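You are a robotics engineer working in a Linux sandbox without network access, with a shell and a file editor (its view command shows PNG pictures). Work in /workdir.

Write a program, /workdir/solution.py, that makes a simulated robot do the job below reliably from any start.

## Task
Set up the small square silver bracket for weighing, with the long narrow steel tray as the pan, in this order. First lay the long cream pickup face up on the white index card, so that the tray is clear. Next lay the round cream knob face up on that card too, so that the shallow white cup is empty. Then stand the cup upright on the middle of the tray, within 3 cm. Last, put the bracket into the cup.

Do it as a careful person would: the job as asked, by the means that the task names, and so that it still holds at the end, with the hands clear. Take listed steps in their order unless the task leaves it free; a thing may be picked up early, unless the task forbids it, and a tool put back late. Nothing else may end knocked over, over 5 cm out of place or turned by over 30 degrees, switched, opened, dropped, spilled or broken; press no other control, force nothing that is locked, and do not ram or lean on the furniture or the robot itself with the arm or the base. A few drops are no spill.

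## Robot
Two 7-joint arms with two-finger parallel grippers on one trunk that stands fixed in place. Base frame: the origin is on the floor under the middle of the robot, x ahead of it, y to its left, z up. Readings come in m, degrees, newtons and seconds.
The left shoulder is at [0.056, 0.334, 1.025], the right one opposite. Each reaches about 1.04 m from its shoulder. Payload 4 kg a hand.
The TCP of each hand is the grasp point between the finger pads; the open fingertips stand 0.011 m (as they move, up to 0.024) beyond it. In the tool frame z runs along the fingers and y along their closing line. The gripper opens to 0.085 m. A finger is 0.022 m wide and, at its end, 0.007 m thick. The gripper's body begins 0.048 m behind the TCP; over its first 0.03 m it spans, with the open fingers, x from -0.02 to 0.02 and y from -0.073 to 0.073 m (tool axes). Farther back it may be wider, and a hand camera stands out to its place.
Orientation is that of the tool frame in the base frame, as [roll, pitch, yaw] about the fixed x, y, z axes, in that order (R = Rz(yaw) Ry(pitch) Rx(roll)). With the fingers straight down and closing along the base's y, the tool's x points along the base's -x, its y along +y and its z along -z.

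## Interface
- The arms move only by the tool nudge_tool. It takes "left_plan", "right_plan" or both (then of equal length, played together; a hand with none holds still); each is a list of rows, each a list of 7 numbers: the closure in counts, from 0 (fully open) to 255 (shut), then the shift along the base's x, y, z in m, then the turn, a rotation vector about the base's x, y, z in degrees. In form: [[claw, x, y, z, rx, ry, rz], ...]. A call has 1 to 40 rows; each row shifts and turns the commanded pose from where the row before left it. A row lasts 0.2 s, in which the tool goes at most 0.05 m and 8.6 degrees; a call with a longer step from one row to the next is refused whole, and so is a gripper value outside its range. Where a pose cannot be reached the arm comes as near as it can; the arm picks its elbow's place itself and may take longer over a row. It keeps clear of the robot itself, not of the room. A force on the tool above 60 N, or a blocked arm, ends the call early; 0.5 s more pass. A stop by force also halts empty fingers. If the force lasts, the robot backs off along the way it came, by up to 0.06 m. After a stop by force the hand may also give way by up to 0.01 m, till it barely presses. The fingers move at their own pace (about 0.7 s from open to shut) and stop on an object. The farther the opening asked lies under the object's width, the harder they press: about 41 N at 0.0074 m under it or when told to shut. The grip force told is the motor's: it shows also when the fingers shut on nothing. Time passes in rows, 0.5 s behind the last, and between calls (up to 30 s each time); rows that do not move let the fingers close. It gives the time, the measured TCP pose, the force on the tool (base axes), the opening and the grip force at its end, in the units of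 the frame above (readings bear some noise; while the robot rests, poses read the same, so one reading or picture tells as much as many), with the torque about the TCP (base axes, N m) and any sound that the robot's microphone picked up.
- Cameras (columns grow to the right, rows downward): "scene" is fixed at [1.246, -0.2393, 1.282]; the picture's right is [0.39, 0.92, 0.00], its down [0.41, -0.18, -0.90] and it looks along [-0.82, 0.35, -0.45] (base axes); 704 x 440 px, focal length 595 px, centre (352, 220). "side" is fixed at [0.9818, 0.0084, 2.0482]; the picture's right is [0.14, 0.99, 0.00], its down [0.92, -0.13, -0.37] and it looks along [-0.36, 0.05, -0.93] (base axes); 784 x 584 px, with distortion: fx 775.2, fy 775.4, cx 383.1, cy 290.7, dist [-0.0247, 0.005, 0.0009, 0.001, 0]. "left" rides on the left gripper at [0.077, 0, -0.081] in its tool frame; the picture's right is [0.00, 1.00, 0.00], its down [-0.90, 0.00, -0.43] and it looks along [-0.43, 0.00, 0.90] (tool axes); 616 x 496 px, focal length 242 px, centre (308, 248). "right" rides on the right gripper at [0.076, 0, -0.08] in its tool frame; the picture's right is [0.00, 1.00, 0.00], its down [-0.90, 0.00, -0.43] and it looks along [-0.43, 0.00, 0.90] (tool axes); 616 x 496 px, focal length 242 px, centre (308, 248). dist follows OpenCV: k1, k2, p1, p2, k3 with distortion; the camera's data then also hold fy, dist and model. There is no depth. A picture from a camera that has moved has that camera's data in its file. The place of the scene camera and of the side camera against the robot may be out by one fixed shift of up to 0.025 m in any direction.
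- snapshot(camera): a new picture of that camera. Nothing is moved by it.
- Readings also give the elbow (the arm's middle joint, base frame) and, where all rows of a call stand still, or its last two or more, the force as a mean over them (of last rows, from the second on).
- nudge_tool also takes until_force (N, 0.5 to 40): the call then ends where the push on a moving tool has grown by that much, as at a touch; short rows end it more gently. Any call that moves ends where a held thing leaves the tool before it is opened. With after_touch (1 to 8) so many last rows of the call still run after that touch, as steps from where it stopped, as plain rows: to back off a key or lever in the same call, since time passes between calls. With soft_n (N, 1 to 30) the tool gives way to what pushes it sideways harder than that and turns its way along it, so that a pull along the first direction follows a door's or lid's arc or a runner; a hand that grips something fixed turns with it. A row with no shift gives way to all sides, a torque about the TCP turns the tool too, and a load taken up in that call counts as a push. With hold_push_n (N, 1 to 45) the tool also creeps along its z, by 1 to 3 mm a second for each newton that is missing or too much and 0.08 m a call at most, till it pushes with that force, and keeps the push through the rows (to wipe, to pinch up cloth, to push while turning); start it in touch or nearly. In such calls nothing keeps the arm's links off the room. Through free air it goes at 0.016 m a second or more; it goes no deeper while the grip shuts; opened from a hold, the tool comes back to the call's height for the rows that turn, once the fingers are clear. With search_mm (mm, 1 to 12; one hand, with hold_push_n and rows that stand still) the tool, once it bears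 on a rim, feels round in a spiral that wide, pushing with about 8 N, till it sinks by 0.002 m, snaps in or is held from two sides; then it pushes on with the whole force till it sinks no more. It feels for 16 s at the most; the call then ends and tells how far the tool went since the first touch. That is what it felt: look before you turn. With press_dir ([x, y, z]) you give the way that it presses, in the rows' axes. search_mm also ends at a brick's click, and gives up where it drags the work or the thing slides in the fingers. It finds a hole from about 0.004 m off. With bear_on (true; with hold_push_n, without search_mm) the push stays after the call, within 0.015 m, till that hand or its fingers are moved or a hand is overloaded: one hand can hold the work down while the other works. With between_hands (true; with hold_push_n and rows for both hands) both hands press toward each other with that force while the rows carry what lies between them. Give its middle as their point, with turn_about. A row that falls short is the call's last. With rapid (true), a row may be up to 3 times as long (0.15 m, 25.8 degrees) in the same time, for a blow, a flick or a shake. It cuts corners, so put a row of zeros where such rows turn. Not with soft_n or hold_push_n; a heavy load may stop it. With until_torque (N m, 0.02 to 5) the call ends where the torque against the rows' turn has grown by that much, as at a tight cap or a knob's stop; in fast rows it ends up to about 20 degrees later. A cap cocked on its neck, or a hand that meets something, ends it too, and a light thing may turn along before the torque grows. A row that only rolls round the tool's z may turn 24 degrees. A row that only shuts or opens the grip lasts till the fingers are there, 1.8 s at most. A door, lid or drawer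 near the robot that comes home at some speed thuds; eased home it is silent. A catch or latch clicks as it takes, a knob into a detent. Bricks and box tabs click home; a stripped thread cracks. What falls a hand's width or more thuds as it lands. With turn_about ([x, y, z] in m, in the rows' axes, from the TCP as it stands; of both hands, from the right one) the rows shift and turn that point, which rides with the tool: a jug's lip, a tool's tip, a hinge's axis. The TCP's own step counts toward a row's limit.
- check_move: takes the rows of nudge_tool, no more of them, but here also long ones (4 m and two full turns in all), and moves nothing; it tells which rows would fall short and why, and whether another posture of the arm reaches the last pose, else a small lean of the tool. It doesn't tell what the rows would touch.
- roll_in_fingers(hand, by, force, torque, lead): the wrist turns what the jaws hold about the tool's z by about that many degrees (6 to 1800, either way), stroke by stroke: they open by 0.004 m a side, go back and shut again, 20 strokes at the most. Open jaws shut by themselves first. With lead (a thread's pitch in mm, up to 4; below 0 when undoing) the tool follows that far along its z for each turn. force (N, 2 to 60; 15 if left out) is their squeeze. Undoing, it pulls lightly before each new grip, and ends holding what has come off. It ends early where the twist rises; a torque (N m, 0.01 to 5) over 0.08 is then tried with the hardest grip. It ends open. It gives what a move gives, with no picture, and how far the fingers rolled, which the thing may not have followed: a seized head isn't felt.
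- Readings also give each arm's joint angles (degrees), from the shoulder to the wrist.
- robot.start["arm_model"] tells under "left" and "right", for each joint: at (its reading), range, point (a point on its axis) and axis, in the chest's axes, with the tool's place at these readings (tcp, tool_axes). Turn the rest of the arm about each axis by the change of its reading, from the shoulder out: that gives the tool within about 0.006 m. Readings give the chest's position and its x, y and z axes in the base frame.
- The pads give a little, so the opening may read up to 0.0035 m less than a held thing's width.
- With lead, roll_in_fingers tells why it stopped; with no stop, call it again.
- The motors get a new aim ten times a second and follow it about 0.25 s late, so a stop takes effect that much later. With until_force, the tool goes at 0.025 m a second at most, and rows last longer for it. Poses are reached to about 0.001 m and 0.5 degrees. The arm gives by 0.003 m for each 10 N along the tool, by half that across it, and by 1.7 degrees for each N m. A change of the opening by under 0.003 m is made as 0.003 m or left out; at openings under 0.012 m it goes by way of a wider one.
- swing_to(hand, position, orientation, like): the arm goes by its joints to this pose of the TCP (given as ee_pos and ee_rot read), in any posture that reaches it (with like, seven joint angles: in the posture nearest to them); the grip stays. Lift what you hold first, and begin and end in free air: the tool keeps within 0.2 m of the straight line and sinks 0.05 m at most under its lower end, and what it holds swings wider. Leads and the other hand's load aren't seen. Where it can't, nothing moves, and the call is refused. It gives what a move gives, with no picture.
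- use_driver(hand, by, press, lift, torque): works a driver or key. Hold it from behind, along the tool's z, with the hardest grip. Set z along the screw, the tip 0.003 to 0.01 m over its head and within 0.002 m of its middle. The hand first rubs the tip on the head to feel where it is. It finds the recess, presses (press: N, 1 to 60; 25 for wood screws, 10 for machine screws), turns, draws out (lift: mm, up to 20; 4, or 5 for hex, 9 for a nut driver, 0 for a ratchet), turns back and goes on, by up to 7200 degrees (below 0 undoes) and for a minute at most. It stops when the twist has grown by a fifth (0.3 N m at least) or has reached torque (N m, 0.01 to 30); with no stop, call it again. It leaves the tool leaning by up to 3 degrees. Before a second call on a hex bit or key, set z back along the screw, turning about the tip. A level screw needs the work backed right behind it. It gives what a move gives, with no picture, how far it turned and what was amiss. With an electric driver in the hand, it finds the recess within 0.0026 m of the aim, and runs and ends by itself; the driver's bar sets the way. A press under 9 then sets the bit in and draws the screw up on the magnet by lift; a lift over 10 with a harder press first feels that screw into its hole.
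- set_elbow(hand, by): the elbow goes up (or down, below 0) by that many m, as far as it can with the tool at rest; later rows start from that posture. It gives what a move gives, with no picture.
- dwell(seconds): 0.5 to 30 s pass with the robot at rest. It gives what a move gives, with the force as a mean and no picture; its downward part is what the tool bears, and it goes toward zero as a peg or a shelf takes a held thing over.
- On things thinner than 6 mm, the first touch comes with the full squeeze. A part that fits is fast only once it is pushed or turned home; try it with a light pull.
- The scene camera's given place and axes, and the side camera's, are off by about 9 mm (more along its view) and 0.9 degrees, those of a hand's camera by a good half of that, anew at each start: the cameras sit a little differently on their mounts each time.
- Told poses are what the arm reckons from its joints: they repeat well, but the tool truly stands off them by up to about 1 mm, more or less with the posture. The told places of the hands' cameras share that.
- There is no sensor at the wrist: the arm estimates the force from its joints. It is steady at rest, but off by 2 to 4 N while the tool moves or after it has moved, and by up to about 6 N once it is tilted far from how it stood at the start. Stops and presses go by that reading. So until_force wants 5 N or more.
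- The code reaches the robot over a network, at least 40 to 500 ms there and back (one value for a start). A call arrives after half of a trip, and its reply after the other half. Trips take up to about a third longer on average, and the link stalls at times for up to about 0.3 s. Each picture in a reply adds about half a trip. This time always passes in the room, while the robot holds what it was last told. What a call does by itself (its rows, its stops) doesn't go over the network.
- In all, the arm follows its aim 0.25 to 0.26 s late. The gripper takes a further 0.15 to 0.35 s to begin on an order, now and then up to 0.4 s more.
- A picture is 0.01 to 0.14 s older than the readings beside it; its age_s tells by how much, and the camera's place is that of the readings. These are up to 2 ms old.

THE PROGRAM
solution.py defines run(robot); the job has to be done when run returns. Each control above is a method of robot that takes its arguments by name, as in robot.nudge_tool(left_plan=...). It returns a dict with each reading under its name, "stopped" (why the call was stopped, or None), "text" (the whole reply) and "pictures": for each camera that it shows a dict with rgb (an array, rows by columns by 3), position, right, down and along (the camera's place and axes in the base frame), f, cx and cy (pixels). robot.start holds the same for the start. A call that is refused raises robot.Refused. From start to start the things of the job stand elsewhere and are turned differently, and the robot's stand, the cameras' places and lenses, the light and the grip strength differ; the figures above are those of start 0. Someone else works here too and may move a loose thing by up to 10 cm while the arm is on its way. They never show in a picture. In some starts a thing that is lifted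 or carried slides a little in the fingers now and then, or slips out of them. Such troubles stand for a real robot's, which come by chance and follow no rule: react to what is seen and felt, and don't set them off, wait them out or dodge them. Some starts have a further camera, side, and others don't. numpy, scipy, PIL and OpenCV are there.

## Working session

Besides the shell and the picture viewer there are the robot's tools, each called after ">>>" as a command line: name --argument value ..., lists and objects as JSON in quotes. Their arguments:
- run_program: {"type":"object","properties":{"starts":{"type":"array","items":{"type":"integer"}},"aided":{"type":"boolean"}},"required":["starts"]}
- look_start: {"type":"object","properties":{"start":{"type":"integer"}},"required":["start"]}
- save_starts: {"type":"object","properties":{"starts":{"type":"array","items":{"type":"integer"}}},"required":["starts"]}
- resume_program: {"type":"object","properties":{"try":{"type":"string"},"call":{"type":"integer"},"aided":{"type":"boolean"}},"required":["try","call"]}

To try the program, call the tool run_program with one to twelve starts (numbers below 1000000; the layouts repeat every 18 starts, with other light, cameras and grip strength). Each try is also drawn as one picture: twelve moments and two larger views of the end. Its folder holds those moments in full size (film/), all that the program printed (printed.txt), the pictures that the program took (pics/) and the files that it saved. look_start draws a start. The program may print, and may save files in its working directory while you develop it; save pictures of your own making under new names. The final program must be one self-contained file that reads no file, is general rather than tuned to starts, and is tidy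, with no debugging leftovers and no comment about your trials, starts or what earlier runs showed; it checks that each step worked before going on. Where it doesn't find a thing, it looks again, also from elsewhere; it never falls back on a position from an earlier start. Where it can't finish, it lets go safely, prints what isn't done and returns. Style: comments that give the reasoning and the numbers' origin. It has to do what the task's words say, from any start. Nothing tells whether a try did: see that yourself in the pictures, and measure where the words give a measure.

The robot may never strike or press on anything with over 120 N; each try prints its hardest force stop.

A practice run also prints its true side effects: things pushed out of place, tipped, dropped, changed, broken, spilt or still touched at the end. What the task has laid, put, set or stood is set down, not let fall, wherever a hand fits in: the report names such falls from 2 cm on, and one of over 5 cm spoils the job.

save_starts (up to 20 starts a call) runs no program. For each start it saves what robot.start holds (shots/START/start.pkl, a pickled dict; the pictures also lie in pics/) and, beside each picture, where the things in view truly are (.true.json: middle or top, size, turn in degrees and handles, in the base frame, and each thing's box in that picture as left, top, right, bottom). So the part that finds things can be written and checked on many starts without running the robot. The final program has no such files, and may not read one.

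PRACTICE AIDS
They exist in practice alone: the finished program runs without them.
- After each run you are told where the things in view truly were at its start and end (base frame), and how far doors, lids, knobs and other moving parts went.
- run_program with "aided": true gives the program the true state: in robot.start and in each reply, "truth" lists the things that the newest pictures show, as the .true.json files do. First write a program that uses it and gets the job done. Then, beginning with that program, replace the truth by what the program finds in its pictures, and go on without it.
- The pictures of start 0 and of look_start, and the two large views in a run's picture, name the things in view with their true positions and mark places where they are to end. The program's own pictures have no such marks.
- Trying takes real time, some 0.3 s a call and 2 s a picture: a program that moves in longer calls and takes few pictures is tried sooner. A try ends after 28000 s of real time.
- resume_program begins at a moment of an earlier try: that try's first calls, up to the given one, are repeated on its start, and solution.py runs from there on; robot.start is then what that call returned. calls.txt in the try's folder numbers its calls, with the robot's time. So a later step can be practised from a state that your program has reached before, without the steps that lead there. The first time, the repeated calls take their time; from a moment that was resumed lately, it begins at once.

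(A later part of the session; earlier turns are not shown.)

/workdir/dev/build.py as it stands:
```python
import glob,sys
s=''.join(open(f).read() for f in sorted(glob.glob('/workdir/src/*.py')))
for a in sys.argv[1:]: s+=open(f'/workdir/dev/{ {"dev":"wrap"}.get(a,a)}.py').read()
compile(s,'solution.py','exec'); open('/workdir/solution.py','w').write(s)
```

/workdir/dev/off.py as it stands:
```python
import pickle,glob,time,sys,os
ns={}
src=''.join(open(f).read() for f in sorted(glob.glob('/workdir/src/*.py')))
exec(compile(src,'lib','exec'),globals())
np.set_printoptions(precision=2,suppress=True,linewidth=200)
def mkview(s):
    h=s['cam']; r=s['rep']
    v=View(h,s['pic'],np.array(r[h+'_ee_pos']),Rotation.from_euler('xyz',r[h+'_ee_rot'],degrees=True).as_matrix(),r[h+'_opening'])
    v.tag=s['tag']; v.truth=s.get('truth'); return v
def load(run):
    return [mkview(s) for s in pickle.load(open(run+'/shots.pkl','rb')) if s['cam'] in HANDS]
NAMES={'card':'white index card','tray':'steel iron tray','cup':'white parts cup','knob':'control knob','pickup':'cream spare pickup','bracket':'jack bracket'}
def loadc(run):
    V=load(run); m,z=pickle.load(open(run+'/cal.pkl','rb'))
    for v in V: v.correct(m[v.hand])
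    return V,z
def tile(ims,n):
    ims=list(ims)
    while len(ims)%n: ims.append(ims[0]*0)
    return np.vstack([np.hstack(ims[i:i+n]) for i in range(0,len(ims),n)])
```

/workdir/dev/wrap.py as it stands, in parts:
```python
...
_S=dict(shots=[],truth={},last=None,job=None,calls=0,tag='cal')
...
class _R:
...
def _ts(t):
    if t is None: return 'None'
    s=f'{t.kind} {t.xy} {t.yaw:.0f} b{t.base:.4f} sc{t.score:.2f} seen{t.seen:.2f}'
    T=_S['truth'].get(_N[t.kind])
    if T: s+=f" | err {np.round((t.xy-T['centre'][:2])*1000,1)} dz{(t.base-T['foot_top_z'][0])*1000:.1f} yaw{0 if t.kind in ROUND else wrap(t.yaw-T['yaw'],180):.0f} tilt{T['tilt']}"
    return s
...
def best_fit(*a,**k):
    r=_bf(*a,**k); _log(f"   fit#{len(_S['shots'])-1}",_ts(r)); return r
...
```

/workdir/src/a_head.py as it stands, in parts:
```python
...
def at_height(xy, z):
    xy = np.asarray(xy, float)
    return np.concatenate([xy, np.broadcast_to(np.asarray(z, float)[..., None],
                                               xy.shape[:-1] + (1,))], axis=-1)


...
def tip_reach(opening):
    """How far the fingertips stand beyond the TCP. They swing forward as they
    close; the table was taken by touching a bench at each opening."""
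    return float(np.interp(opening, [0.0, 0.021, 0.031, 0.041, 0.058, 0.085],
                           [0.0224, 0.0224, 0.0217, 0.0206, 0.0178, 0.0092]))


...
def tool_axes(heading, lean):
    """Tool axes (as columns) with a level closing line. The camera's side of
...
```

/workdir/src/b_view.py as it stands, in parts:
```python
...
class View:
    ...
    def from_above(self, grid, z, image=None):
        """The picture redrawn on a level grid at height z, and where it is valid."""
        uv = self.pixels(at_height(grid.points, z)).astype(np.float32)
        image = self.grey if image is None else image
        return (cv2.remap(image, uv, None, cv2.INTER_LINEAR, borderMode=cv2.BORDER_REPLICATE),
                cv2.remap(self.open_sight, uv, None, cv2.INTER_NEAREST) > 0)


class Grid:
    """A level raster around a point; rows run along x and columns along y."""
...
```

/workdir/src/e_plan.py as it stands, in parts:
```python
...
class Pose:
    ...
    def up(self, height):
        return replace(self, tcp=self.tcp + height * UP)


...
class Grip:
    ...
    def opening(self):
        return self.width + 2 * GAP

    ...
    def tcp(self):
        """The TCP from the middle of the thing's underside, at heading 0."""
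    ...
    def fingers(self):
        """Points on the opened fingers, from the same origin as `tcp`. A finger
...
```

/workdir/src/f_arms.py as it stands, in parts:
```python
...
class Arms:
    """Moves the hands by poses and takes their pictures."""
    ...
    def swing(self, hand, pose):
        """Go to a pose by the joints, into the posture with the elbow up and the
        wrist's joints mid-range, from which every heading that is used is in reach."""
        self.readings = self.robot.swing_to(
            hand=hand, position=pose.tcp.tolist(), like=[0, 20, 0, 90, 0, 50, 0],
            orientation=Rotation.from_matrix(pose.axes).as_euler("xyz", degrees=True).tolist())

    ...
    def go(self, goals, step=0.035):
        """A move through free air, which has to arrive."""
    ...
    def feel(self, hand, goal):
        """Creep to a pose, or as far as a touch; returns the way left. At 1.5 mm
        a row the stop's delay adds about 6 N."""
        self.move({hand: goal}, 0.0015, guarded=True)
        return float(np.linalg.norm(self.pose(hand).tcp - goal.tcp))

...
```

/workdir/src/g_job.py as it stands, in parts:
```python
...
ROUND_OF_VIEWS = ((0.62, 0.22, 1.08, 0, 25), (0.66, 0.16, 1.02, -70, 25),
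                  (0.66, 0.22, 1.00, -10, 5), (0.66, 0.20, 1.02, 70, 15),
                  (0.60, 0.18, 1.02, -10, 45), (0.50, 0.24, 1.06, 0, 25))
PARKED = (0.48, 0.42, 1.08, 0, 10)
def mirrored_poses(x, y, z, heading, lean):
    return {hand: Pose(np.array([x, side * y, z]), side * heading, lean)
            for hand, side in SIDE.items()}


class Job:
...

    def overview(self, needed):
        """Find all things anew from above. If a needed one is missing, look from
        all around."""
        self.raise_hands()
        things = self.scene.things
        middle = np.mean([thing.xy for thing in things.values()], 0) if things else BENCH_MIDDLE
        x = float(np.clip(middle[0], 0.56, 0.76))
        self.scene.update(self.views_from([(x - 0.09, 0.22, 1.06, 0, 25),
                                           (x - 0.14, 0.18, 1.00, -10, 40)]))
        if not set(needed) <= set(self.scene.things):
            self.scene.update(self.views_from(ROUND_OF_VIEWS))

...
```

>>> run_program --starts '[0,1]' --aided true

```text
start 0: the program ran to its end; ended at 476 s after 278 calls; force stops 0; side effects: none; picture: runs/007_start0/film.png
truly, at the start (base frame, m): cream spare pickup middle [0.662, 0.049, 0.811], turned -67.0 degrees; white index card middle [0.655, -0.19, 0.8], turned -90.0 degrees; control knob middle [0.675, 0.33, 0.81], turned -90.0 degrees; white parts cup middle [0.675, 0.33, 0.815], turned -90.0 degrees; steel iron tray top [0.655, 0.08, 0.804], turned -90.0 degrees; jack bracket middle [0.732, 0.106, 0.802], turned -177.0 degrees; steel iron tray middle [0.655, 0.08, 0.806], turned -90.0 degrees
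truly, at the end (base frame, m): cream spare pickup middle [0.64, -0.186, 0.808], turned -81.0 degrees; white index card middle [0.655, -0.19, 0.8], turned -90.0 degrees; control knob middle [0.675, -0.154, 0.806], turned -81.0 degrees; white parts cup middle [0.653, 0.076, 0.827], turned -105.0 degrees; steel iron tray top [0.655, 0.08, 0.804], turned -90.0 degrees; jack bracket middle [0.655, 0.075, 0.818], turned 157.0 degrees; steel iron tray middle [0.655, 0.08, 0.806], turned -90.0 degrees; nine volt battery middle [0.755, -0.172, 0.808], turned -90.0 degrees
truly, parts that move: third tuning peg turns from 0 (shut) to 360 (open) degrees: 0 at the start, 0 to 0 on the way, 0 at the end; third string post turns from 0 (shut) to 360 (open) degrees: 0 at the start, 0 to 0 on the way, 0 at the end; second tuning peg turns from 0 (shut) to 360 (open) degrees: 0 at the start, 0 to 0 on the way, 0 at the end; second string post turns from 0 (shut) to 360 (open) degrees: 0 at the start, 0 to 0 on the way, 0 at the end; first tuning peg turns from 0 (shut) to 360 (open) degrees: 0 at the start, 0 to 0 on the way, 0 at the end; ink pad lid turns from 0 (shut) to 115 (open) degrees: -0 at the start, -0 to -0 on the way, -0 at the end; first string post turns from 0 (shut) to 360 (open) degrees: 0 at the start, 0 to 0 on the way, 0 at the end; sixth string post turns from 0 (shut) to 360 (open) degrees: -0 at the start, -0 to -0 on the way, -0 at the end
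e tray [0.6525 0.0795] 90 b0.7979 sc0.58 seen1.00 | err [-2.5 -0.5] dz-2.1 yaw0 tilt0
[396.8 c230]   scene cup [0.6506 0.0756] 0 b0.8099 sc0.70 seen1.00 | err [-2.4 -0.4] dz-2.1 yaw0 tilt0
[396.8 c230]   scene knob [ 0.673 -0.155] 0 b0.7979 sc0.65 seen1.00 | err [-2. -1.] dz-2.1 yaw0 tilt0
[396.8 c230]   scene pickup [ 0.638  -0.1869] 100 b0.7979 sc0.46 seen1.00 | err [-2.  -0.9] dz-2.1 yaw1 tilt0
[396.8 c230]   scene None
put the bracket into the cup: the bracket has not been found
[411.4 c236]   scene card [ 0.654  -0.1912] 90 b0.7979 sc0.75 seen1.00 | err [-1.  -1.2] dz-2.1 yaw0 tilt0
[411.4 c236]   scene None
[411.4 c236]   scene None
[411.4 c236]   scene knob [ 0.6735 -0.1547] 0 b0.7979 sc0.67 seen1.00 | err [-1.5 -0.7] dz-2.1 yaw0 tilt0
[411.4 c236]   scene pickup [ 0.6383 -0.1867] 99 b0.7979 sc0.43 seen1.00 | err [-1.7 -0.7] dz-2.1 yaw0 tilt0
[411.4 c236]   scene None
[435.7 c254]   scene card [ 0.6535 -0.1912] 90 b0.7979 sc0.74 seen1.00 | err [-1.5 -1.2] dz-2.1 yaw0 tilt0
[435.7 c254]   scene tray [0.6526 0.0795] 90 b0.7979 sc0.59 seen1.00 | err [-2.4 -0.5] dz-2.1 yaw0 tilt0
[435.7 c254]   scene cup [0.6507 0.0757] 0 b0.8099 sc0.70 seen1.00 | err [-2.3 -0.3] dz-2.1 yaw0 tilt0
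[435.7 c254]   scene knob [ 0.6731 -0.155 ] 0 b0.7979 sc0.65 seen1.00 | err [-1.9 -1. ] dz-2.1 yaw0 tilt0
[435.7 c254]   scene pickup [ 0.6381 -0.1869] 99 b0.7979 sc0.45 seen1.00 | err [-1.9 -0.9] dz-2.1 yaw0 tilt0
[435.7 c254]   scene None
put the bracket into the cup: the bracket has not been found
[450.5 c260]   scene card [ 0.6535 -0.1912] 90 b0.7979 sc0.77 seen1.00 | err [-1.5 -1.2] dz-2.1 yaw0 tilt0
[450.5 c260]   scene None
[450.5 c260]   scene None
[450.5 c260]   scene knob [ 0.6734 -0.1548] 0 b0.7979 sc0.66 seen1.00 | err [-1.6 -0.8] dz-2.1 yaw0 tilt0
[450.5 c260]   scene pickup [ 0.6382 -0.1868] 99 b0.7979 sc0.43 seen1.00 | err [-1.8 -0.8] dz-2.1 yaw0 tilt0
[450.5 c260]   scene None
[475.9 c278]   scene card [ 0.6535 -0.1912] 90 b0.7979 sc0.73 seen1.00 | err [-1.5 -1.2] dz-2.1 yaw0 tilt0
[475.9 c278]   scene tray [0.6527 0.0795] 90 b0.7979 sc0.59 seen1.00 | err [-2.3 -0.5] dz-2.1 yaw0 tilt0
[475.9 c278]   scene cup [0.6507 0.0756] 0 b0.8099 sc0.70 seen1.00 | err [-2.3 -0.4] dz-2.1 yaw0 tilt0
[475.9 c278]   scene knob [ 0.6731 -0.155 ] 0 b0.7979 sc0.61 seen1.00 | err [-1.9 -1. ] dz-2.1 yaw0 tilt0
[475.9 c278]   scene pickup [ 0.6382 -0.1868] 99 b0.7979 sc0.43 seen1.00 | err [-1.8 -0.8] dz-2.1 yaw0 tilt0
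[475.9 c278]   scene None
Not done: put the bracket into the cup

start 1: the program ran to its end; ended at 662 s after 308 calls; force stops 0; side effects: none; picture: runs/007_start1/film.png
truly, at the start (base frame, m): cream spare pickup middle [0.656, 0.128, 0.811], turned 91.0 degrees; white index card middle [0.655, -0.24, 0.8], turned -90.0 degrees; control knob middle [0.675, 0.28, 0.81], turned -90.0 degrees; white parts cup middle [0.675, 0.28, 0.815], turned -90.0 degrees; steel iron tray top [0.655, 0.03, 0.804], turned -90.0 degrees; jack bracket middle [0.764, 0.069, 0.802], turned -128.0 degrees; steel iron tray middle [0.655, 0.03, 0.806], turned -90.0 degrees; nine volt battery middle [0.755, -0.222, 0.808], turned -90.0 degrees
truly, at the end (base frame, m): cream spare pickup middle [0.668, -0.233, 0.808], turned 90.0 degrees; white index card middle [0.654, -0.241, 0.8], turned -90.0 degrees; control knob middle [0.636, -0.207, 0.806], turned -112.0 degrees; white parts cup middle [0.655, 0.03, 0.827], turned -126.0 degrees; steel iron tray top [0.655, 0.03, 0.804], turned -90.0 degrees; jack bracket middle [0.655, 0.029, 0.818], turned -118.0 degrees; nine volt battery middle [0.755, -0.222, 0.808], turned -90.0 degrees; steel iron tray middle [0.655, 0.03, 0.806], turned -90.0 degrees
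truly, parts that move: third tuning peg turns from 0 (shut) to 360 (open) degrees: 0 at the start, 0 to 0 on the way, 0 at the end; second tuning peg turns from 0 (shut) to 360 (open) degrees: 0 at the start, 0 to 0 on the way, 0 at the end; third string post turns from 0 (shut) to 360 (open) degrees: 0 at the start, 0 to 0 on the way, 0 at the end; second string post turns from 0 (shut) to 360 (open) degrees: 0 at the start, 0 to 0 on the way, 0 at the end; first tuning peg turns from 0 (shut) to 360 (open) degrees: 0 at the start, 0 to 0 on the way, 0 at the end; sixth string post turns from 0 (shut) to 360 (open) degrees: -0 at the start, -0 to -0 on the way, -0 at the end; first string post turns from 0 (shut) to 360 (open) degrees: 0 at the start, 0 to 0 on the way, 0 at the end; fourth string post turns from 0 (shut) to 360 (open) degrees: -0 at the start, -0 to -0 on the way, -0 at the end
y [0.6545 0.0291] 90 b0.7993 sc0.62 seen1.00 | err [-0.5 -0.9] dz-0.7 yaw0 tilt0
[560.4 c260]   scene cup [0.6543 0.0289] 0 b0.8113 sc0.68 seen1.00 | err [-0.7 -1.1] dz-0.7 yaw0 tilt0
[560.4 c260]   scene knob [ 0.6358 -0.2078] 0 b0.7993 sc0.65 seen1.00 | err [-0.2 -0.8] dz-0.7 yaw0 tilt0
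[560.4 c260]   scene pickup [ 0.6671 -0.233 ] 90 b0.7993 sc0.49 seen1.00 | err [-0.9 -0. ] dz-0.7 yaw-0 tilt0
[560.4 c260]   scene None
put the bracket into the cup: the bracket has not been found
[577.5 c266]   scene card [ 0.6537 -0.2415] 90 b0.7993 sc0.79 seen1.00 | err [-0.3 -0.5] dz-0.7 yaw0 tilt0
[577.5 c266]   scene None
[577.5 c266]   scene None
[577.5 c266]   scene knob [ 0.6357 -0.2076] 0 b0.7993 sc0.62 seen1.00 | err [-0.3 -0.6] dz-0.7 yaw0 tilt0
[577.5 c266]   scene pickup [ 0.6669 -0.2331] 90 b0.7993 sc0.51 seen1.00 | err [-1.1 -0.1] dz-0.7 yaw-0 tilt0
[577.5 c266]   scene None
[610.1 c284]   scene card [ 0.6537 -0.2415] 90 b0.7993 sc0.78 seen1.00 | err [-0.3 -0.5] dz-0.7 yaw0 tilt0
[610.1 c284]   scene tray [0.6545 0.029 ] 90 b0.7993 sc0.61 seen1.00 | err [-0.5 -1. ] dz-0.7 yaw0 tilt0
[610.1 c284]   scene cup [0.6543 0.0289] 0 b0.8113 sc0.68 seen1.00 | err [-0.7 -1.1] dz-0.7 yaw0 tilt0
[610.1 c284]   scene knob [ 0.6358 -0.2078] 0 b0.7993 sc0.65 seen1.00 | err [-0.2 -0.8] dz-0.7 yaw0 tilt0
[610.1 c284]   scene pickup [ 0.667 -0.233] 90 b0.7993 sc0.49 seen1.00 | err [-1. -0.] dz-0.7 yaw-0 tilt0
[610.1 c284]   scene None
put the bracket into the cup: the bracket has not been found
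[626.9 c290]   scene card [ 0.6538 -0.2414] 90 b0.7993 sc0.78 seen1.00 | err [-0.2 -0.4] dz-0.7 yaw0 tilt0
[626.9 c290]   scene None
[626.9 c290]   scene None
[626.9 c290]   scene knob [ 0.6357 -0.2077] 0 b0.7993 sc0.61 seen1.00 | err [-0.3 -0.7] dz-0.7 yaw0 tilt0
[626.9 c290]   scene pickup [ 0.6669 -0.233 ] 90 b0.7993 sc0.49 seen1.00 | err [-1.1 -0. ] dz-0.7 yaw-0 tilt0
[626.9 c290]   scene None
[660.3 c308]   scene card [ 0.6537 -0.2414] 90 b0.7993 sc0.77 seen1.00 | err [-0.3 -0.4] dz-0.7 yaw0 tilt0
[660.3 c308]   scene tray [0.6545 0.0294] 90 b0.7993 sc0.62 seen1.00 | err [-0.5 -0.6] dz-0.7 yaw-0 tilt0
[660.3 c308]   scene cup [0.6543 0.029 ] 0 b0.8113 sc0.67 seen1.00 | err [-0.7 -1. ] dz-0.7 yaw0 tilt0
[660.3 c308]   scene knob [ 0.6357 -0.2077] 0 b0.7993 sc0.65 seen1.00 | err [-0.3 -0.7] dz-0.7 yaw0 tilt0
[660.3 c308]   scene pickup [ 0.667  -0.2329] 90 b0.7993 sc0.49 seen1.00 | err [-1.   0.1] dz-0.7 yaw-0 tilt0
[660.3 c308]   scene None
Not done: put the bracket into the cup
```

```bash
cd /workdir && head -70 runs/007_start0/printed.txt | cut -c1-200; echo; head -60 runs/007_start1/printed.txt | cut -c1-200
```

```text
[ 32.9 c20]   scene card [ 0.653 -0.191] 90 b0.7979 sc0.75 seen1.00 | err [-2. -1.] dz-2.1 yaw0 tilt0
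[ 32.9 c20]   scene tray [0.6524 0.0795] 90 b0.7979 sc0.72 seen1.00 | err [-2.6 -0.5] dz-2.1 yaw0 tilt0
[ 32.9 c20]   scene cup [0.6719 0.33  ] 0 b0.7979 sc0.77 seen1.00 | err [-3.1  0. ] dz-2.1 yaw0 tilt0
[ 32.9 c20]   scene knob [0.6718 0.3301] 0 b0.8019 sc0.77 seen1.00 | err [-3.2  0.1] dz-2.1 yaw0 tilt0
[ 32.9 c20]   scene pickup [0.6596 0.0486] 114 b0.8019 sc0.60 seen1.00 | err [-2.4 -0.4] dz-2.1 yaw1 tilt0
[ 32.9 c20]   scene bracket [0.7294 0.1058] 3 b0.7979 sc0.87 seen1.00 | err [-2.6 -0.2] dz-2.1 yaw-0 tilt0
[ 32.9 c20] bench 0.7978504009471223
[ 32.9 c20] PLAN True ('left', 'pickup', 'lean', 25, 'toe', 0.0092, 'h', -66, -80, array([ 0.639, -0.183]), 4.55)
[ 54.1 c23]    fit#12 pickup [0.6593 0.0494] 114 b0.8019 sc0.82 seen1.00 | err [-2.7  0.4] dz-2.1 yaw1 tilt0
[ 57.0 c26]    fit#13 pickup [0.6595 0.0498] 113 b0.8019 sc0.84 seen1.00 | err [-2.5  0.8] dz-2.1 yaw0 tilt0
[ 60.4 c27]    feel left 0.9 [0.6585 0.0521 0.8353] [-0.1, -0.7, 2.6]
[ 62.5 c28]    grip 0.0175 35.7 [0.6587 0.0523 0.8355]
[ 63.7 c29]    grip 0.0175 35.3 [0.6592 0.0522 0.8556]
[ 63.7 c30]    fit#14 pickup [0.6596 0.0493] 115 b0.8220 sc0.64 seen0.57 | err [-2.4  0.3] dz-2.0 yaw1 tilt1
[ 67.3 c31]    grip 0.0175 35.8 [ 0.6378 -0.1815  0.8553]
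[ 67.3 c32]    fit#15 pickup [ 0.6367 -0.1846] 102 b0.8217 sc0.60 seen0.63 | err [-3.3  0.4] dz0.7 yaw2 tilt0
[ 71.7 c33]    stop: stopped in row 17 (left hand): the force on the tool changed by as much as was asked; the  [([0.6376, -0.1817, 0.8344], [-1.2, 0.1, 3.3])]
[ 71.7 c33]    feel left 4.1 [ 0.6376 -0.1817  0.8344] [-1.2, 0.1, 3.3]
[ 77.5 c37]    fit#16 pickup [ 0.6371 -0.1852] 99 b0.7979 sc0.75 seen1.00 | err [-2.9 -0.2] dz-2.1 yaw0 tilt0
[ 77.5 c37] PLAN True ('left', 'knob', 'lean', 20, 'toe', 0.003, 'h', 0, -9, array([ 0.671, -0.155]), 2.17)
[ 82.0 c39]    fit#17 knob [0.6722 0.3297] 0 b0.8019 sc0.84 seen1.00 | err [-2.8 -0.3] dz-2.1 yaw0 tilt0
[ 85.9 c42]    fit#18 knob [0.6721 0.3299] 0 b0.8019 sc0.77 seen1.00 | err [-2.9 -0.1] dz-2.1 yaw0 tilt0
[ 91.6 c43]    feel left 1.0 [0.6653 0.3306 0.8296] [-1.4, -0.3, 1.1]
[ 93.9 c44]    grip 0.0237 23.9 [0.6653 0.3306 0.8297]
[ 95.4 c45]    grip 0.0237 24.3 [0.6653 0.3316 0.8681]
[ 95.4 c46]    fit#19 knob [0.6718 0.3325] 0 b0.8403 sc0.54 seen0.92 | err [-2.2  0.5] dz-1.7 yaw0 tilt0
[102.3 c47]    grip 0.0224 23.4 [ 0.6651 -0.1551  0.8677]
[102.3 c48]    fit#20 knob [ 0.6707 -0.155 ] 0 b0.8399 sc0.50 seen0.89 | err [-3.3 -0. ] dz-1.1 yaw0 tilt10
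[108.8 c49]    feel left 1.3 [ 0.6655 -0.1548  0.8257] [-1.6, 1.7, 3.7]
[114.3 c53]    fit#21 knob [ 0.6719 -0.1531] 0 b0.7979 sc0.75 seen1.00 | err [-3.1  0.9] dz-2.1 yaw0 tilt0
[114.3 c53] PLAN True ('left', 'cup', 'lean', 0, 'toe', 0.011, 'h', 0, -23, array([0.6524, 0.0795]), 0.0)
[117.6 c55]    fit#22 cup [0.6719 0.3304] 0 b0.7979 sc0.70 seen0.98 | err [-3.1  0.4] dz-2.1 yaw0 tilt0
[120.3 c58]    fit#23 cup [0.6725 0.3305] 0 b0.7979 sc0.67 seen0.75 | err [-2.5  0.5] dz-2.1 yaw0 tilt0
[125.2 c59]    feel left 1.0 [0.6717 0.2868 0.8304] [-0.9, -0.6, 1.6]
[126.8 c60]    grip 0.0052 38.2 [0.6717 0.2872 0.8333]
[128.3 c61]    grip 0.0052 38.3 [0.6713 0.2867 0.863 ]
[128.3 c62]    fit#24 cup [0.6712 0.3274] 0 b0.8276 sc0.35 seen0.50 | err [-1.8 -1.6] dz2.6 yaw0 tilt5
[131.8 c63]    grip 0.0044 37.6 [0.6353 0.0387 0.8624]
[131.8 c64]    fit#25 cup [0.6506 0.0785] 0 b0.8270 sc0.45 seen0.48 | err [-2.4  1.5] dz-0.0 yaw0 tilt4
[135.2 c65]    feel left 2.3 [0.6349 0.0383 0.8464] [-1.2, -1.9, 4.7]
[141.2 c69]    fit#26 cup [0.6505 0.0764] 0 b0.8099 sc0.65 seen0.99 | err [-2.5  0.4] dz-2.1 yaw0 tilt0
[141.2 c69] PLAN True ('left', 'bracket', 'lean', 5, 'toe', 0.0004, 'h', 3, -23, array([0.6505, 0.0764]), 0.33)
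[142.9 c71]    fit#27 bracket [0.7288 0.1061] 3 b0.7979 sc0.87 seen1.00 | err [-3.2  0.1] dz-2.1 yaw0 tilt0
[145.6 c74]    fit#28 bracket [0.729  0.1062] 2 b0.7979 sc0.89 seen1.00 | err [-3.   0.2] dz-2.1 yaw-1 tilt0
[154.2 c75]    stop: stopped in row 39 (left hand): the force on the tool changed by as much as was asked; the  [([0.7275, 0.1048, 0.8218], [-1.3, -1.9, 1.5])]
[154.2 c75]    feel left 6.7 [0.7275 0.1048 0.8218] [-1.3, -1.9, 1.5]
[157.2 c77]    grip 0.0212 32.4 [0.7277 0.1048 0.8236]
[159.2 c78]    grip 0.0212 31.8 [0.7275 0.105  0.8771]
[159.2 c79]    fit#29 bracket [0.7284 0.1047] 7 b0.8514 sc0.70 seen0.66 | err [-3.6 -0.3] dz-2.6 yaw5 tilt1
[160.9 c80]    grip 0.0208 31.4 [0.6506 0.0755 0.8763]
[160.9 c81]    fit#30 bracket [0.6518 0.0756] 167 b0.8506 sc0.44 seen0.67 | err [-3.2  0.6] dz0.6 yaw10 tilt4
[166.8 c82]    feel left 3.0 [0.6514 0.0758 0.8414] [0.1, -0.4, 4.6]
[172.1 c86]    fit#31 bracket [0.6525 0.0754] 158 b0.8139 sc0.65 seen1.00 | err [-2.5  0.4] dz-2.1 yaw1 tilt0
[175.9 c92]   scene card [ 0.6535 -0.191 ] 90 b0.7979 sc0.76 seen1.00 | err [-1.5 -1. ] dz-2.1 yaw0 tilt0
[175.9 c92]   scene None
[175.9 c92]   scene None
[175.9 c92]   scene knob [ 0.6732 -0.1543] 0 b0.7979 sc0.66 seen1.00 | err [-1.8 -0.3] dz-2.1 yaw0 tilt0
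[175.9 c92]   scene pickup [ 0.6381 -0.1868] 100 b0.7979 sc0.46 seen1.00 | err [-1.9 -0.8] dz-2.1 yaw1 tilt0
[175.9 c92]   scene None
[201.4 c110]   scene card [ 0.653 -0.191] 90 b0.7979 sc0.77 seen1.00 | err [-2. -1.] dz-2.1 yaw-0 tilt0
[201.4 c110]   scene tray [0.6526 0.0796] 90 b0.7979 sc0.58 seen1.00 | err [-2.4 -0.4] dz-2.1 yaw0 tilt0
[201.4 c110]   scene cup [0.6506 0.0756] 0 b0.8099 sc0.71 seen1.00 | err [-2.4 -0.4] dz-2.1 yaw0 tilt0
[201.4 c110]   scene knob [ 0.6728 -0.1548] 0 b0.7979 sc0.66 seen1.00 | err [-2.2 -0.8] dz-2.1 yaw0 tilt0
[201.4 c110]   scene pickup [ 0.6379 -0.1868] 100 b0.7979 sc0.46 seen1.00 | err [-2.1 -0.8] dz-2.1 yaw1 tilt0
[201.4 c110]   scene None
put the bracket into the cup: the bracket has not been found
[216.2 c116]   scene card [ 0.6535 -0.191 ] 90 b0.7979 sc0.75 seen1.00 | err [-1.5 -1. ] dz-2.1 yaw0 tilt0
[216.2 c116]   scene None
[216.2 c116]   scene None
[216.2 c116]   scene knob [ 0.6732 -0.1546] 0 b0.7979 sc0.67 seen1.00 | err [-1.8 -0.6] dz-2.1 yaw0 tilt0

[ 40.3 c20]   scene card [ 0.654  -0.2405] 90 b0.7993 sc0.77 seen1.00 | err [-1.  -0.5] dz-0.7 yaw0 tilt0
[ 40.3 c20]   scene tray [0.6545 0.029 ] 90 b0.7993 sc0.73 seen1.00 | err [-0.5 -1. ] dz-0.7 yaw-0 tilt0
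[ 40.3 c20]   scene cup [0.6743 0.2789] 0 b0.7993 sc0.65 seen1.00 | err [-0.7 -1.1] dz-0.7 yaw0 tilt0
[ 40.3 c20]   scene knob [0.6744 0.2788] 0 b0.8033 sc0.63 seen1.00 | err [-0.6 -1.2] dz-0.7 yaw0 tilt0
[ 40.3 c20]   scene pickup [0.6555 0.1272] 91 b0.8033 sc0.55 seen1.00 | err [-0.5 -0.8] dz-0.7 yaw-0 tilt0
[ 40.3 c20]   scene bracket [0.7632 0.0682] 52 b0.7993 sc0.85 seen1.00 | err [-0.8 -0.8] dz-0.7 yaw0 tilt0
[ 40.3 c20] bench 0.7992633790175911
[ 40.3 c20] PLAN True ('right', 'pickup', 'lean', 20, 'toe', 0.004, 'h', 91, 90, array([ 0.668 , -0.2325]), 2.28)
[ 63.8 c23]    fit#12 pickup [0.6553 0.1275] 91 b0.8033 sc0.79 seen1.00 | err [-0.7 -0.5] dz-0.7 yaw0 tilt0
[ 68.0 c26]    fit#13 pickup [0.6553 0.1278] 91 b0.8033 sc0.68 seen1.00 | err [-0.7 -0.2] dz-0.7 yaw-0 tilt0
[ 73.0 c27]    feel left 1.2 [0.6561 0.1247 0.8326] [1.1, 2.4, -1.7]
[ 75.0 c28]    grip 0.0176 28.9 [0.6561 0.1246 0.8326]
[ 76.4 c29]    grip 0.0176 28.6 [0.6559 0.1247 0.8536]
[ 76.4 c30]    fit#14 pickup [0.6541 0.1272] 88 b0.8243 sc0.57 seen0.62 | err [-1.9 -0.8] dz0.3 yaw-3 tilt0
[ 79.4 c31]    stop: stopped in row 7 (right hand): the held thing left the tool; the commanded pose is now the [([0.6597, 0.0212, 0.8533], [-1.3, 2.4, -1.2])]
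lay the pickup face up on the card: stopped in row 7 (right hand): the held thing left the tool; the commanded pose is now the measured one
[ 92.8 c40]   scene card [ 0.654  -0.2405] 90 b0.7993 sc0.78 seen1.00 | err [-1.  -0.5] dz-0.7 yaw0 tilt0
[ 92.8 c40]   scene tray [0.6545 0.029 ] 90 b0.7993 sc0.68 seen1.00 | err [-0.5 -1. ] dz-0.7 yaw0 tilt0
[ 92.8 c40]   scene cup [0.6743 0.2789] 0 b0.7993 sc0.66 seen1.00 | err [-0.7 -1.1] dz-0.7 yaw0 tilt0
[ 92.8 c40]   scene knob [0.6743 0.2787] 0 b0.8033 sc0.63 seen1.00 | err [-0.7 -1.3] dz-0.7 yaw0 tilt0
[ 92.8 c40]   scene pickup [0.6613 0.0681] 93 b0.8033 sc0.61 seen1.00 | err [-0.7 -0.9] dz-0.7 yaw-0 tilt0
[ 92.8 c40]   scene bracket [0.7632 0.0682] 52 b0.7993 sc0.82 seen1.00 | err [-0.8 -0.8] dz-0.7 yaw-0 tilt0
[ 92.8 c40] PLAN True ('right', 'pickup', 'lean', 15, 'toe', 0.0092, 'h', 93, 90, array([ 0.668 , -0.2325]), 3.23)
[103.8 c43]    fit#19 pickup [0.6613 0.0683] 93 b0.8033 sc0.80 seen1.00 | err [-0.7 -0.7] dz-0.7 yaw-0 tilt0
[108.1 c46]    fit#20 pickup [0.6614 0.0672] 93 b0.8033 sc0.51 seen1.00 | err [-0.6 -1.8] dz-0.7 yaw-0 tilt0
[112.3 c47]    feel left 1.1 [0.6607 0.0676 0.8364] [1.4, 0.8, 1.0]
[114.7 c48]    grip 0.0176 43.8 [0.6613 0.067  0.837 ]
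[116.2 c49]    grip 0.0176 43.8 [0.6616 0.0671 0.8572]
[116.2 c50]    fit#21 pickup [0.6646 0.0688] 101 b0.8235 sc0.51 seen0.67 | err [2.6 0.8] dz-0.5 yaw9 tilt0
[121.4 c51]    grip 0.0176 44.0 [ 0.6681 -0.2309  0.8576]
[121.4 c52]    fit#22 pickup [ 0.6712 -0.23  ] 98 b0.8239 sc0.46 seen0.66 | err [ 3.2 -0. ] dz-0.1 yaw8 tilt1
[126.6 c53]    feel left 1.8 [ 0.6681 -0.2333  0.8337] [1.1, -0.6, 2.3]
[133.2 c57]    fit#23 pickup [ 0.6678 -0.2321] 89 b0.7993 sc0.77 seen1.00 | err [-0.2 -0.1] dz-0.7 yaw-1 tilt0
[133.2 c57] PLAN True ('left', 'knob', 'lean', 20, 'toe', 0.003, 'h', -5, -28, array([ 0.636 , -0.2045]), 2.38)
[140.1 c60]    fit#24 knob [0.6743 0.279 ] 0 b0.8033 sc0.84 seen1.00 | err [-0.7 -1. ] dz-0.7 yaw0 tilt0
[144.3 c63]    fit#25 knob [0.6745 0.2792] 0 b0.8033 sc0.79 seen1.00 | err [-0.5 -0.8] dz-0.7 yaw0 tilt0
[151.1 c64]    feel left 2.1 [0.6678 0.2806 0.8291] [-0.7, -0.8, 0.9]
[153.8 c65]    grip 0.0235 26.6 [0.6681 0.281  0.8305]
[155.7 c66]    grip 0.0235 26.3 [0.668  0.2807 0.8679]
[155.7 c67]    fit#26 knob [0.6754 0.2794] 0 b0.8407 sc0.55 seen0.91 | err [ 0.4 -0.6] dz-0.3 yaw0 tilt0
[162.6 c68]    grip 0.0235 26.4 [ 0.6304 -0.2028  0.8672]
[162.6 c69]    fit#27 knob [ 0.6365 -0.2068] 0 b0.8400 sc0.64 seen0.92 | err [-0.5 -0.8] dz-1.0 yaw0 tilt0
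[169.9 c70]    feel left 1.9 [ 0.6305 -0.2032  0.8267] [0.1, -1.0, 2.3]
[176.4 c74]    fit#28 knob [ 0.636  -0.2082] 0 b0.7993 sc0.71 seen1.00 | err [ 0.  -1.2] dz-0.7 yaw0 tilt0
[176.4 c74] PLAN True ('left', 'cup', 'lean', 0, 'toe', 0.011, 'h', -5, -42, array([0.6545, 0.029 ]), 0.01)
[180.7 c76]    fit#29 cup [0.6741 0.2773] 0 b0.7993 sc0.71 seen0.95 | err [-0.9 -0.7] dz-0.7 yaw0 tilt0
[184.6 c79]    fit#30 cup [0.6739 0.2782] 0 b0.7993 sc0.59 seen0.72 | err [-1.1  0.2] dz-0.7 yaw0 tilt0
[190.3 c80]    feel left 0.7 [0.67  0.234 0.832] [0.2, -0.2, 0.5]
[192.5 c81]    grip 0.0048 40.6 [0.6708 0.2345 0.8354]
[194.4 c82]    grip 0.0048 40.8 [0.6696 0.2338 0.8647]
[194.4 c83]    fit#31 cup [0.6752 0.2712] 0 b0.8286 sc0.36 seen0.49 | err [ 1.2 -3.8] dz3.6 yaw0 tilt5
[198.8 c84]    grip 0.0048 40.7 [ 0.6248 -0.0047  0.8641]
[198.8 c85]    fit#32 cup [0.6515 0.0252] 0 b0.8280 sc0.41 seen0.48 | err [-1.5 -0.8] dz2.0 yaw0 tilt4
[202.8 c86]    feel left 2.1 [ 0.6253 -0.0036  0.8485] [0.0, 0.5, 3.9]
[209.5 c90]    fit#33 cup [0.6528 0.0259] 0 b0.8113 sc0.62 seen0.98 | err [-1.2 -1.1] dz-0.7 yaw0 tilt0
[209.5 c90] PLAN True ('left', 'bracket', 'lean', 15, 'toe', 0.0004, 'h', -38, -27, array([0.6528, 0.0259]), 0.94)
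[212.1 c92]    fit#34 bracket [0.7633 0.0681] 52 b0.7993 sc0.87 seen1.00 | err [-0.7 -0.9] dz-0.7 yaw-0 tilt0
[216.3 c95]    fit#35 bracket [0.7635 0.0678] 52 b0.7993 sc0.91 seen1.00 | err [-0.5 -1.2] dz-0.7 yaw0 tilt0
[220.9 c96]    stop: stopped in row 15 (left hand): the force on the tool changed by as much as was asked; the  [([0.7656, 0.0661, 0.8248], [0.8, -1.5, 1.3])]
[220.9 c96]    feel left 6.7 [0.7656 0.0661 0.8248] [0.8, -1.5, 1.3]
```

View /workdir/runs/007_start0/film.png

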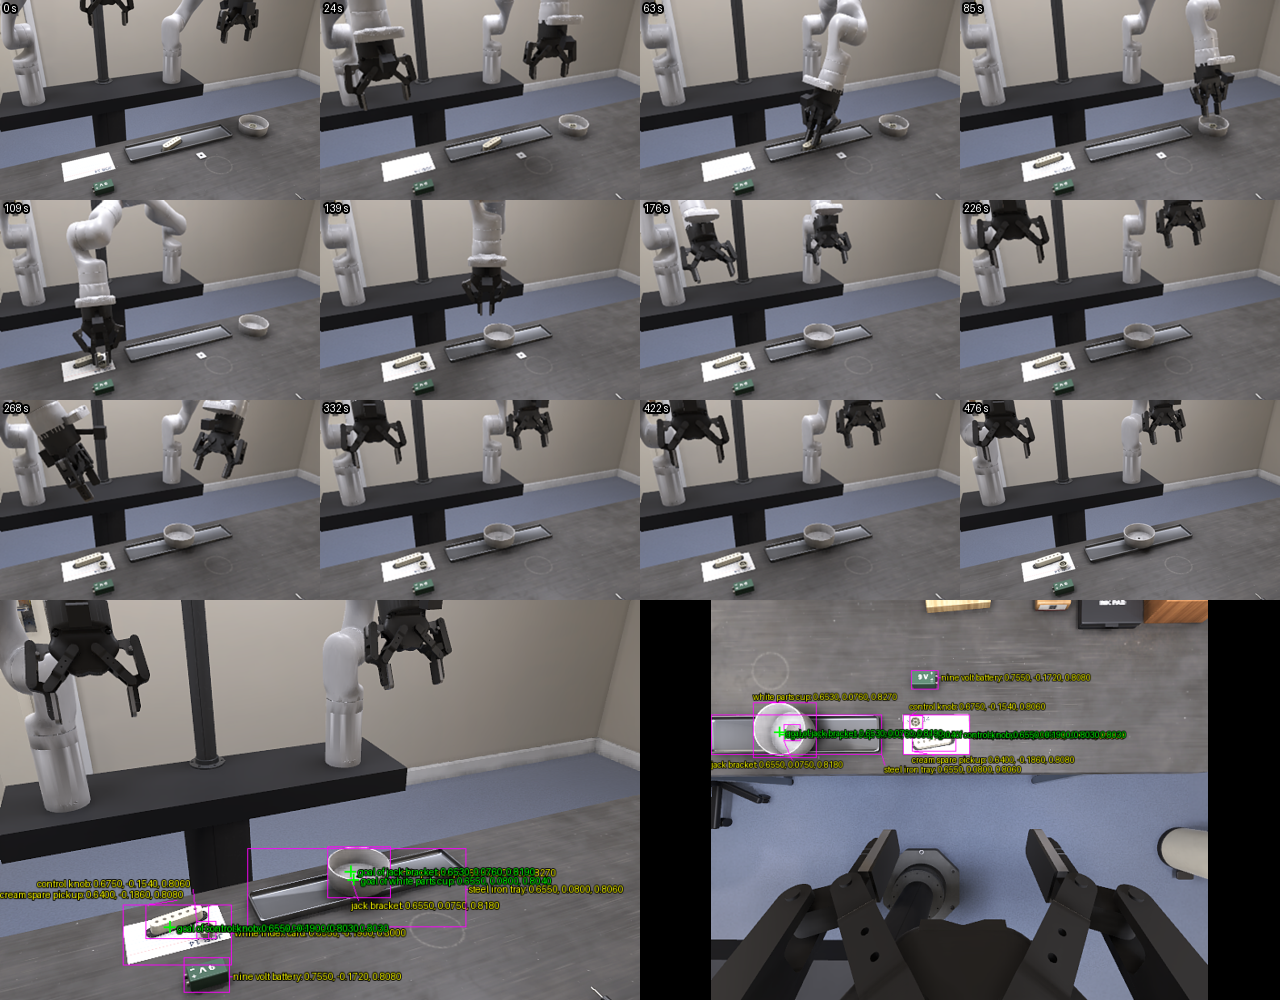

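```bash
cd /workdir && cat > dev/t_show.py <<'E'
exec(open('/workdir/dev/off.py').read())
run=sys.argv[1]; idx=[int(a) for a in sys.argv[2].split(',')]; n=int(sys.argv[3]) if len(sys.argv)>3 else 3
V=load(run); ims=[]
for i in idx:
    im=V[i].rgb[:,:,::-1].copy(); cv2.putText(im,f'{i} {V[i].tag}',(5,18),0,0.6,(0,255,255),1); ims.append(im)
cv2.imwrite('/workdir/pics/show.png',tile(ims,n))
E
python3 dev/t_show.py runs/007_start0 14,19,24,25,30,31 3
```

```text
(no output)
```

View /workdir/pics/show.png

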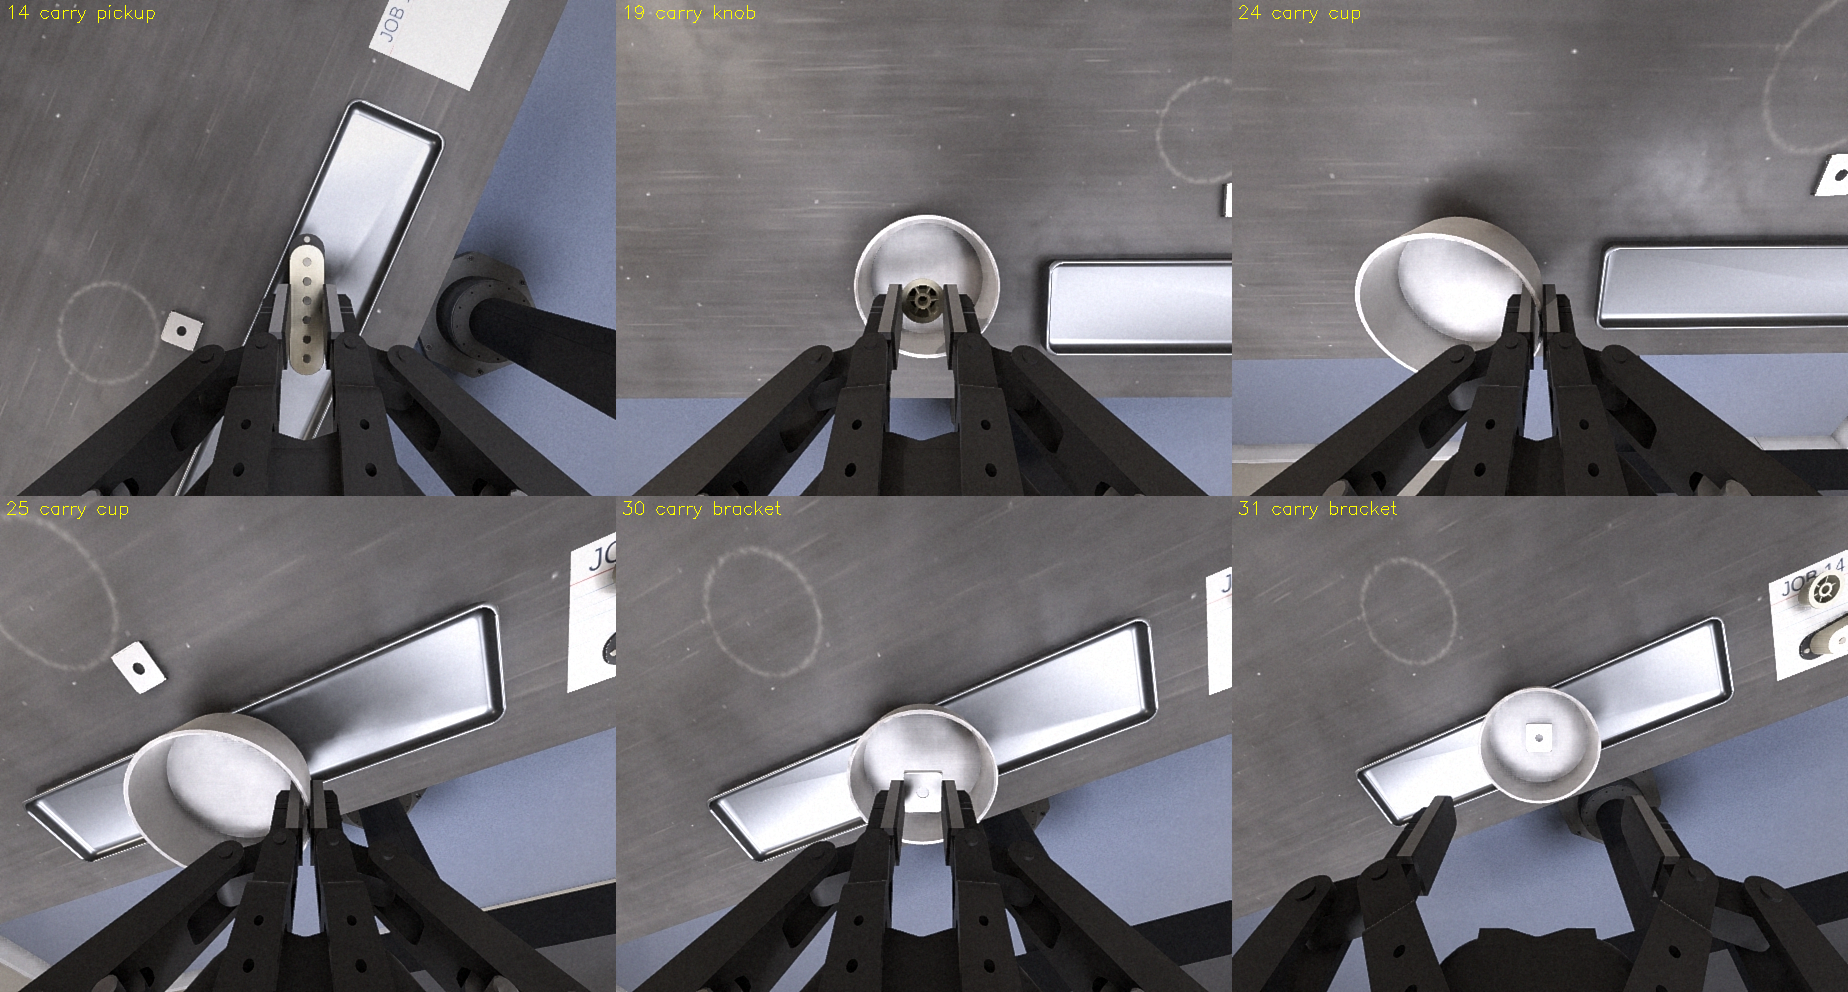

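```bash
cd /workdir && cat > dev/t_b.py <<'E'
exec(open('/workdir/dev/off.py').read())
rows=[]
for run,first in (('runs/007_start0',31),('runs/007_start1',38)):
    V,z=loadc(run)
    first=[i for i,v in enumerate(V) if v.tag=='overview' and i>28][0]-1
    T=V[first].truth[NAMES['bracket']]; xy=np.array(T['centre'][:2]); base=z+0.016
    ims=[]
    for v in V[first:first+11]:
        g=Grid(xy,0.05,0.0006); im,ok=v.from_above(g,base+0.0035,v.rgb)
        t=best_fit('bracket',[v],base,xy,0.006)
        im=im[::-1,::-1,::-1].copy(); cv2.putText(im,f'{t.score:.2f}',(5,18),0,0.6,(0,0,255),1); ims.append(im)
    rows+=ims
cv2.imwrite('/workdir/pics/show.png',tile(rows,11))
E
python3 dev/t_b.py; sed -n 60,70p runs/007_start1/printed.txt | cut -c1-180; cat runs/007_start1/calls.txt | sed -n 28,34p | cut -c1-400
```

```text
[220.9 c96]    feel left 6.7 [0.7656 0.0661 0.8248] [0.8, -1.5, 1.3]
put the bracket into the cup: the fingers met something on their way down to the bracket
[232.2 c104]   scene card [ 0.654  -0.2415] 90 b0.7993 sc0.77 seen1.00 | err [-0.  -0.5] dz-0.7 yaw0 tilt0
[232.2 c104]   scene None
[232.2 c104]   scene None
[232.2 c104]   scene knob [ 0.6358 -0.2077] 0 b0.7993 sc0.62 seen1.00 | err [-0.2 -0.7] dz-0.7 yaw0 tilt0
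[232.2 c104]   scene pickup [ 0.667  -0.2331] 90 b0.7993 sc0.49 seen1.00 | err [-1.  -0.1] dz-0.7 yaw-0 tilt0
[232.2 c104]   scene bracket [0.7633 0.0683] 53 b0.7993 sc0.82 seen1.00 | err [-0.7 -0.7] dz-0.7 yaw1 tilt0
[264.9 c122]   scene card [ 0.6535 -0.2415] 90 b0.7993 sc0.78 seen1.00 | err [-0.5 -0.5] dz-0.7 yaw0 tilt0
[264.9 c122]   scene tray [0.6545 0.029 ] 90 b0.7993 sc0.61 seen1.00 | err [-0.5 -1. ] dz-0.7 yaw-0 tilt0
[264.9 c122]   scene cup [0.6527 0.0263] 0 b0.8113 sc0.67 seen1.00 | err [-1.3 -0.7] dz-0.7 yaw0 tilt0
28 75.0 s nudge_tool
29 76.4 s nudge_tool
30 77.0 s snapshot
31 79.4 s nudge_tool
32 81.3 s nudge_tool
33 83.7 s nudge_tool
34 86.0 s nudge_tool
```

View /workdir/pics/show.png

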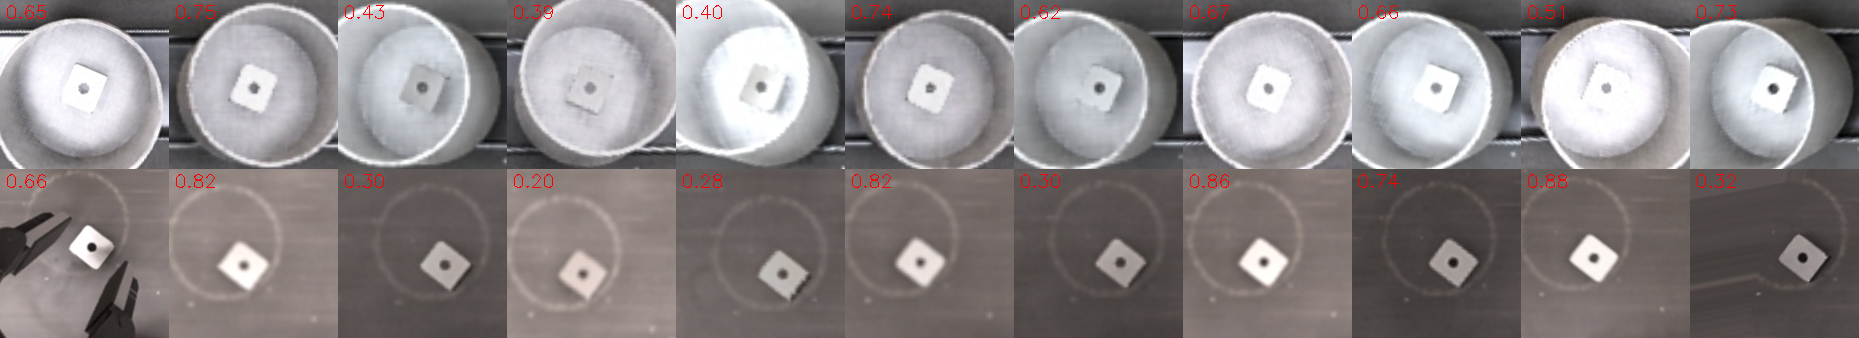

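```bash
cd /workdir && cat > dev/x_touch.py <<'E'

def run(robot):
    robot=_R(robot); A=Arms(robot); f=open('log.txt','w')
    def P(*a): print(*a,file=f,flush=True)
    for hand,pose in mirrored_poses(*ROUND_OF_VIEWS[0]).items(): A.swing(hand,pose)
    A.go(mirrored_poses(*PARKED))
    tr=_S['truth']['steel iron tray']['centre']
    for hand,xy in (('left',(tr[0]+0.1,tr[1]+0.14)),('right',(tr[0]+0.0,tr[1]-0.39))):
      for lean,op in ((0,0.037),(15,0.037),(25,0.037),(35,0.037),(15,0.0),(30,0.0)):
        ax=tool_axes(0,lean); corner=ax@[-0.011,0,tip_reach(op)]
        base=Pose(at_height(xy,0.8)-corner,0,lean)
        A.go({hand:base.up(0.06)}); A.fingers(hand,op)
        A.go({hand:base.up(0.008)},0.015)
        def st():
            p=A.pose(hand); return f"{(p.tcp[2]-base.tcp[2])*1000:.1f}/{A.readings[hand+'_wrist_force'][2]}"
        s=[st()]
        A.feel(hand,base.up(-0.007)); s.append('STOP' if A.readings['stopped'] else 'nostop'); s.append(st())
        if lean==15 and op>0: P(A.readings['text'])
        for dz in (-1,-1,-1,1,1,1,1,1,1):
            A.readings=robot.nudge_tool(**{hand+'_plan':[[A.claw[hand],0,0,dz/1000,0,0,0]]}); s.append(st())
        P(hand,lean,op,A.opening(hand),*s)
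      A.go({hand:base.up(0.2)}); A.go(mirrored_poses(*PARKED))
E
python3 dev/build.py dev x_touch
```

```text
(no output)
```

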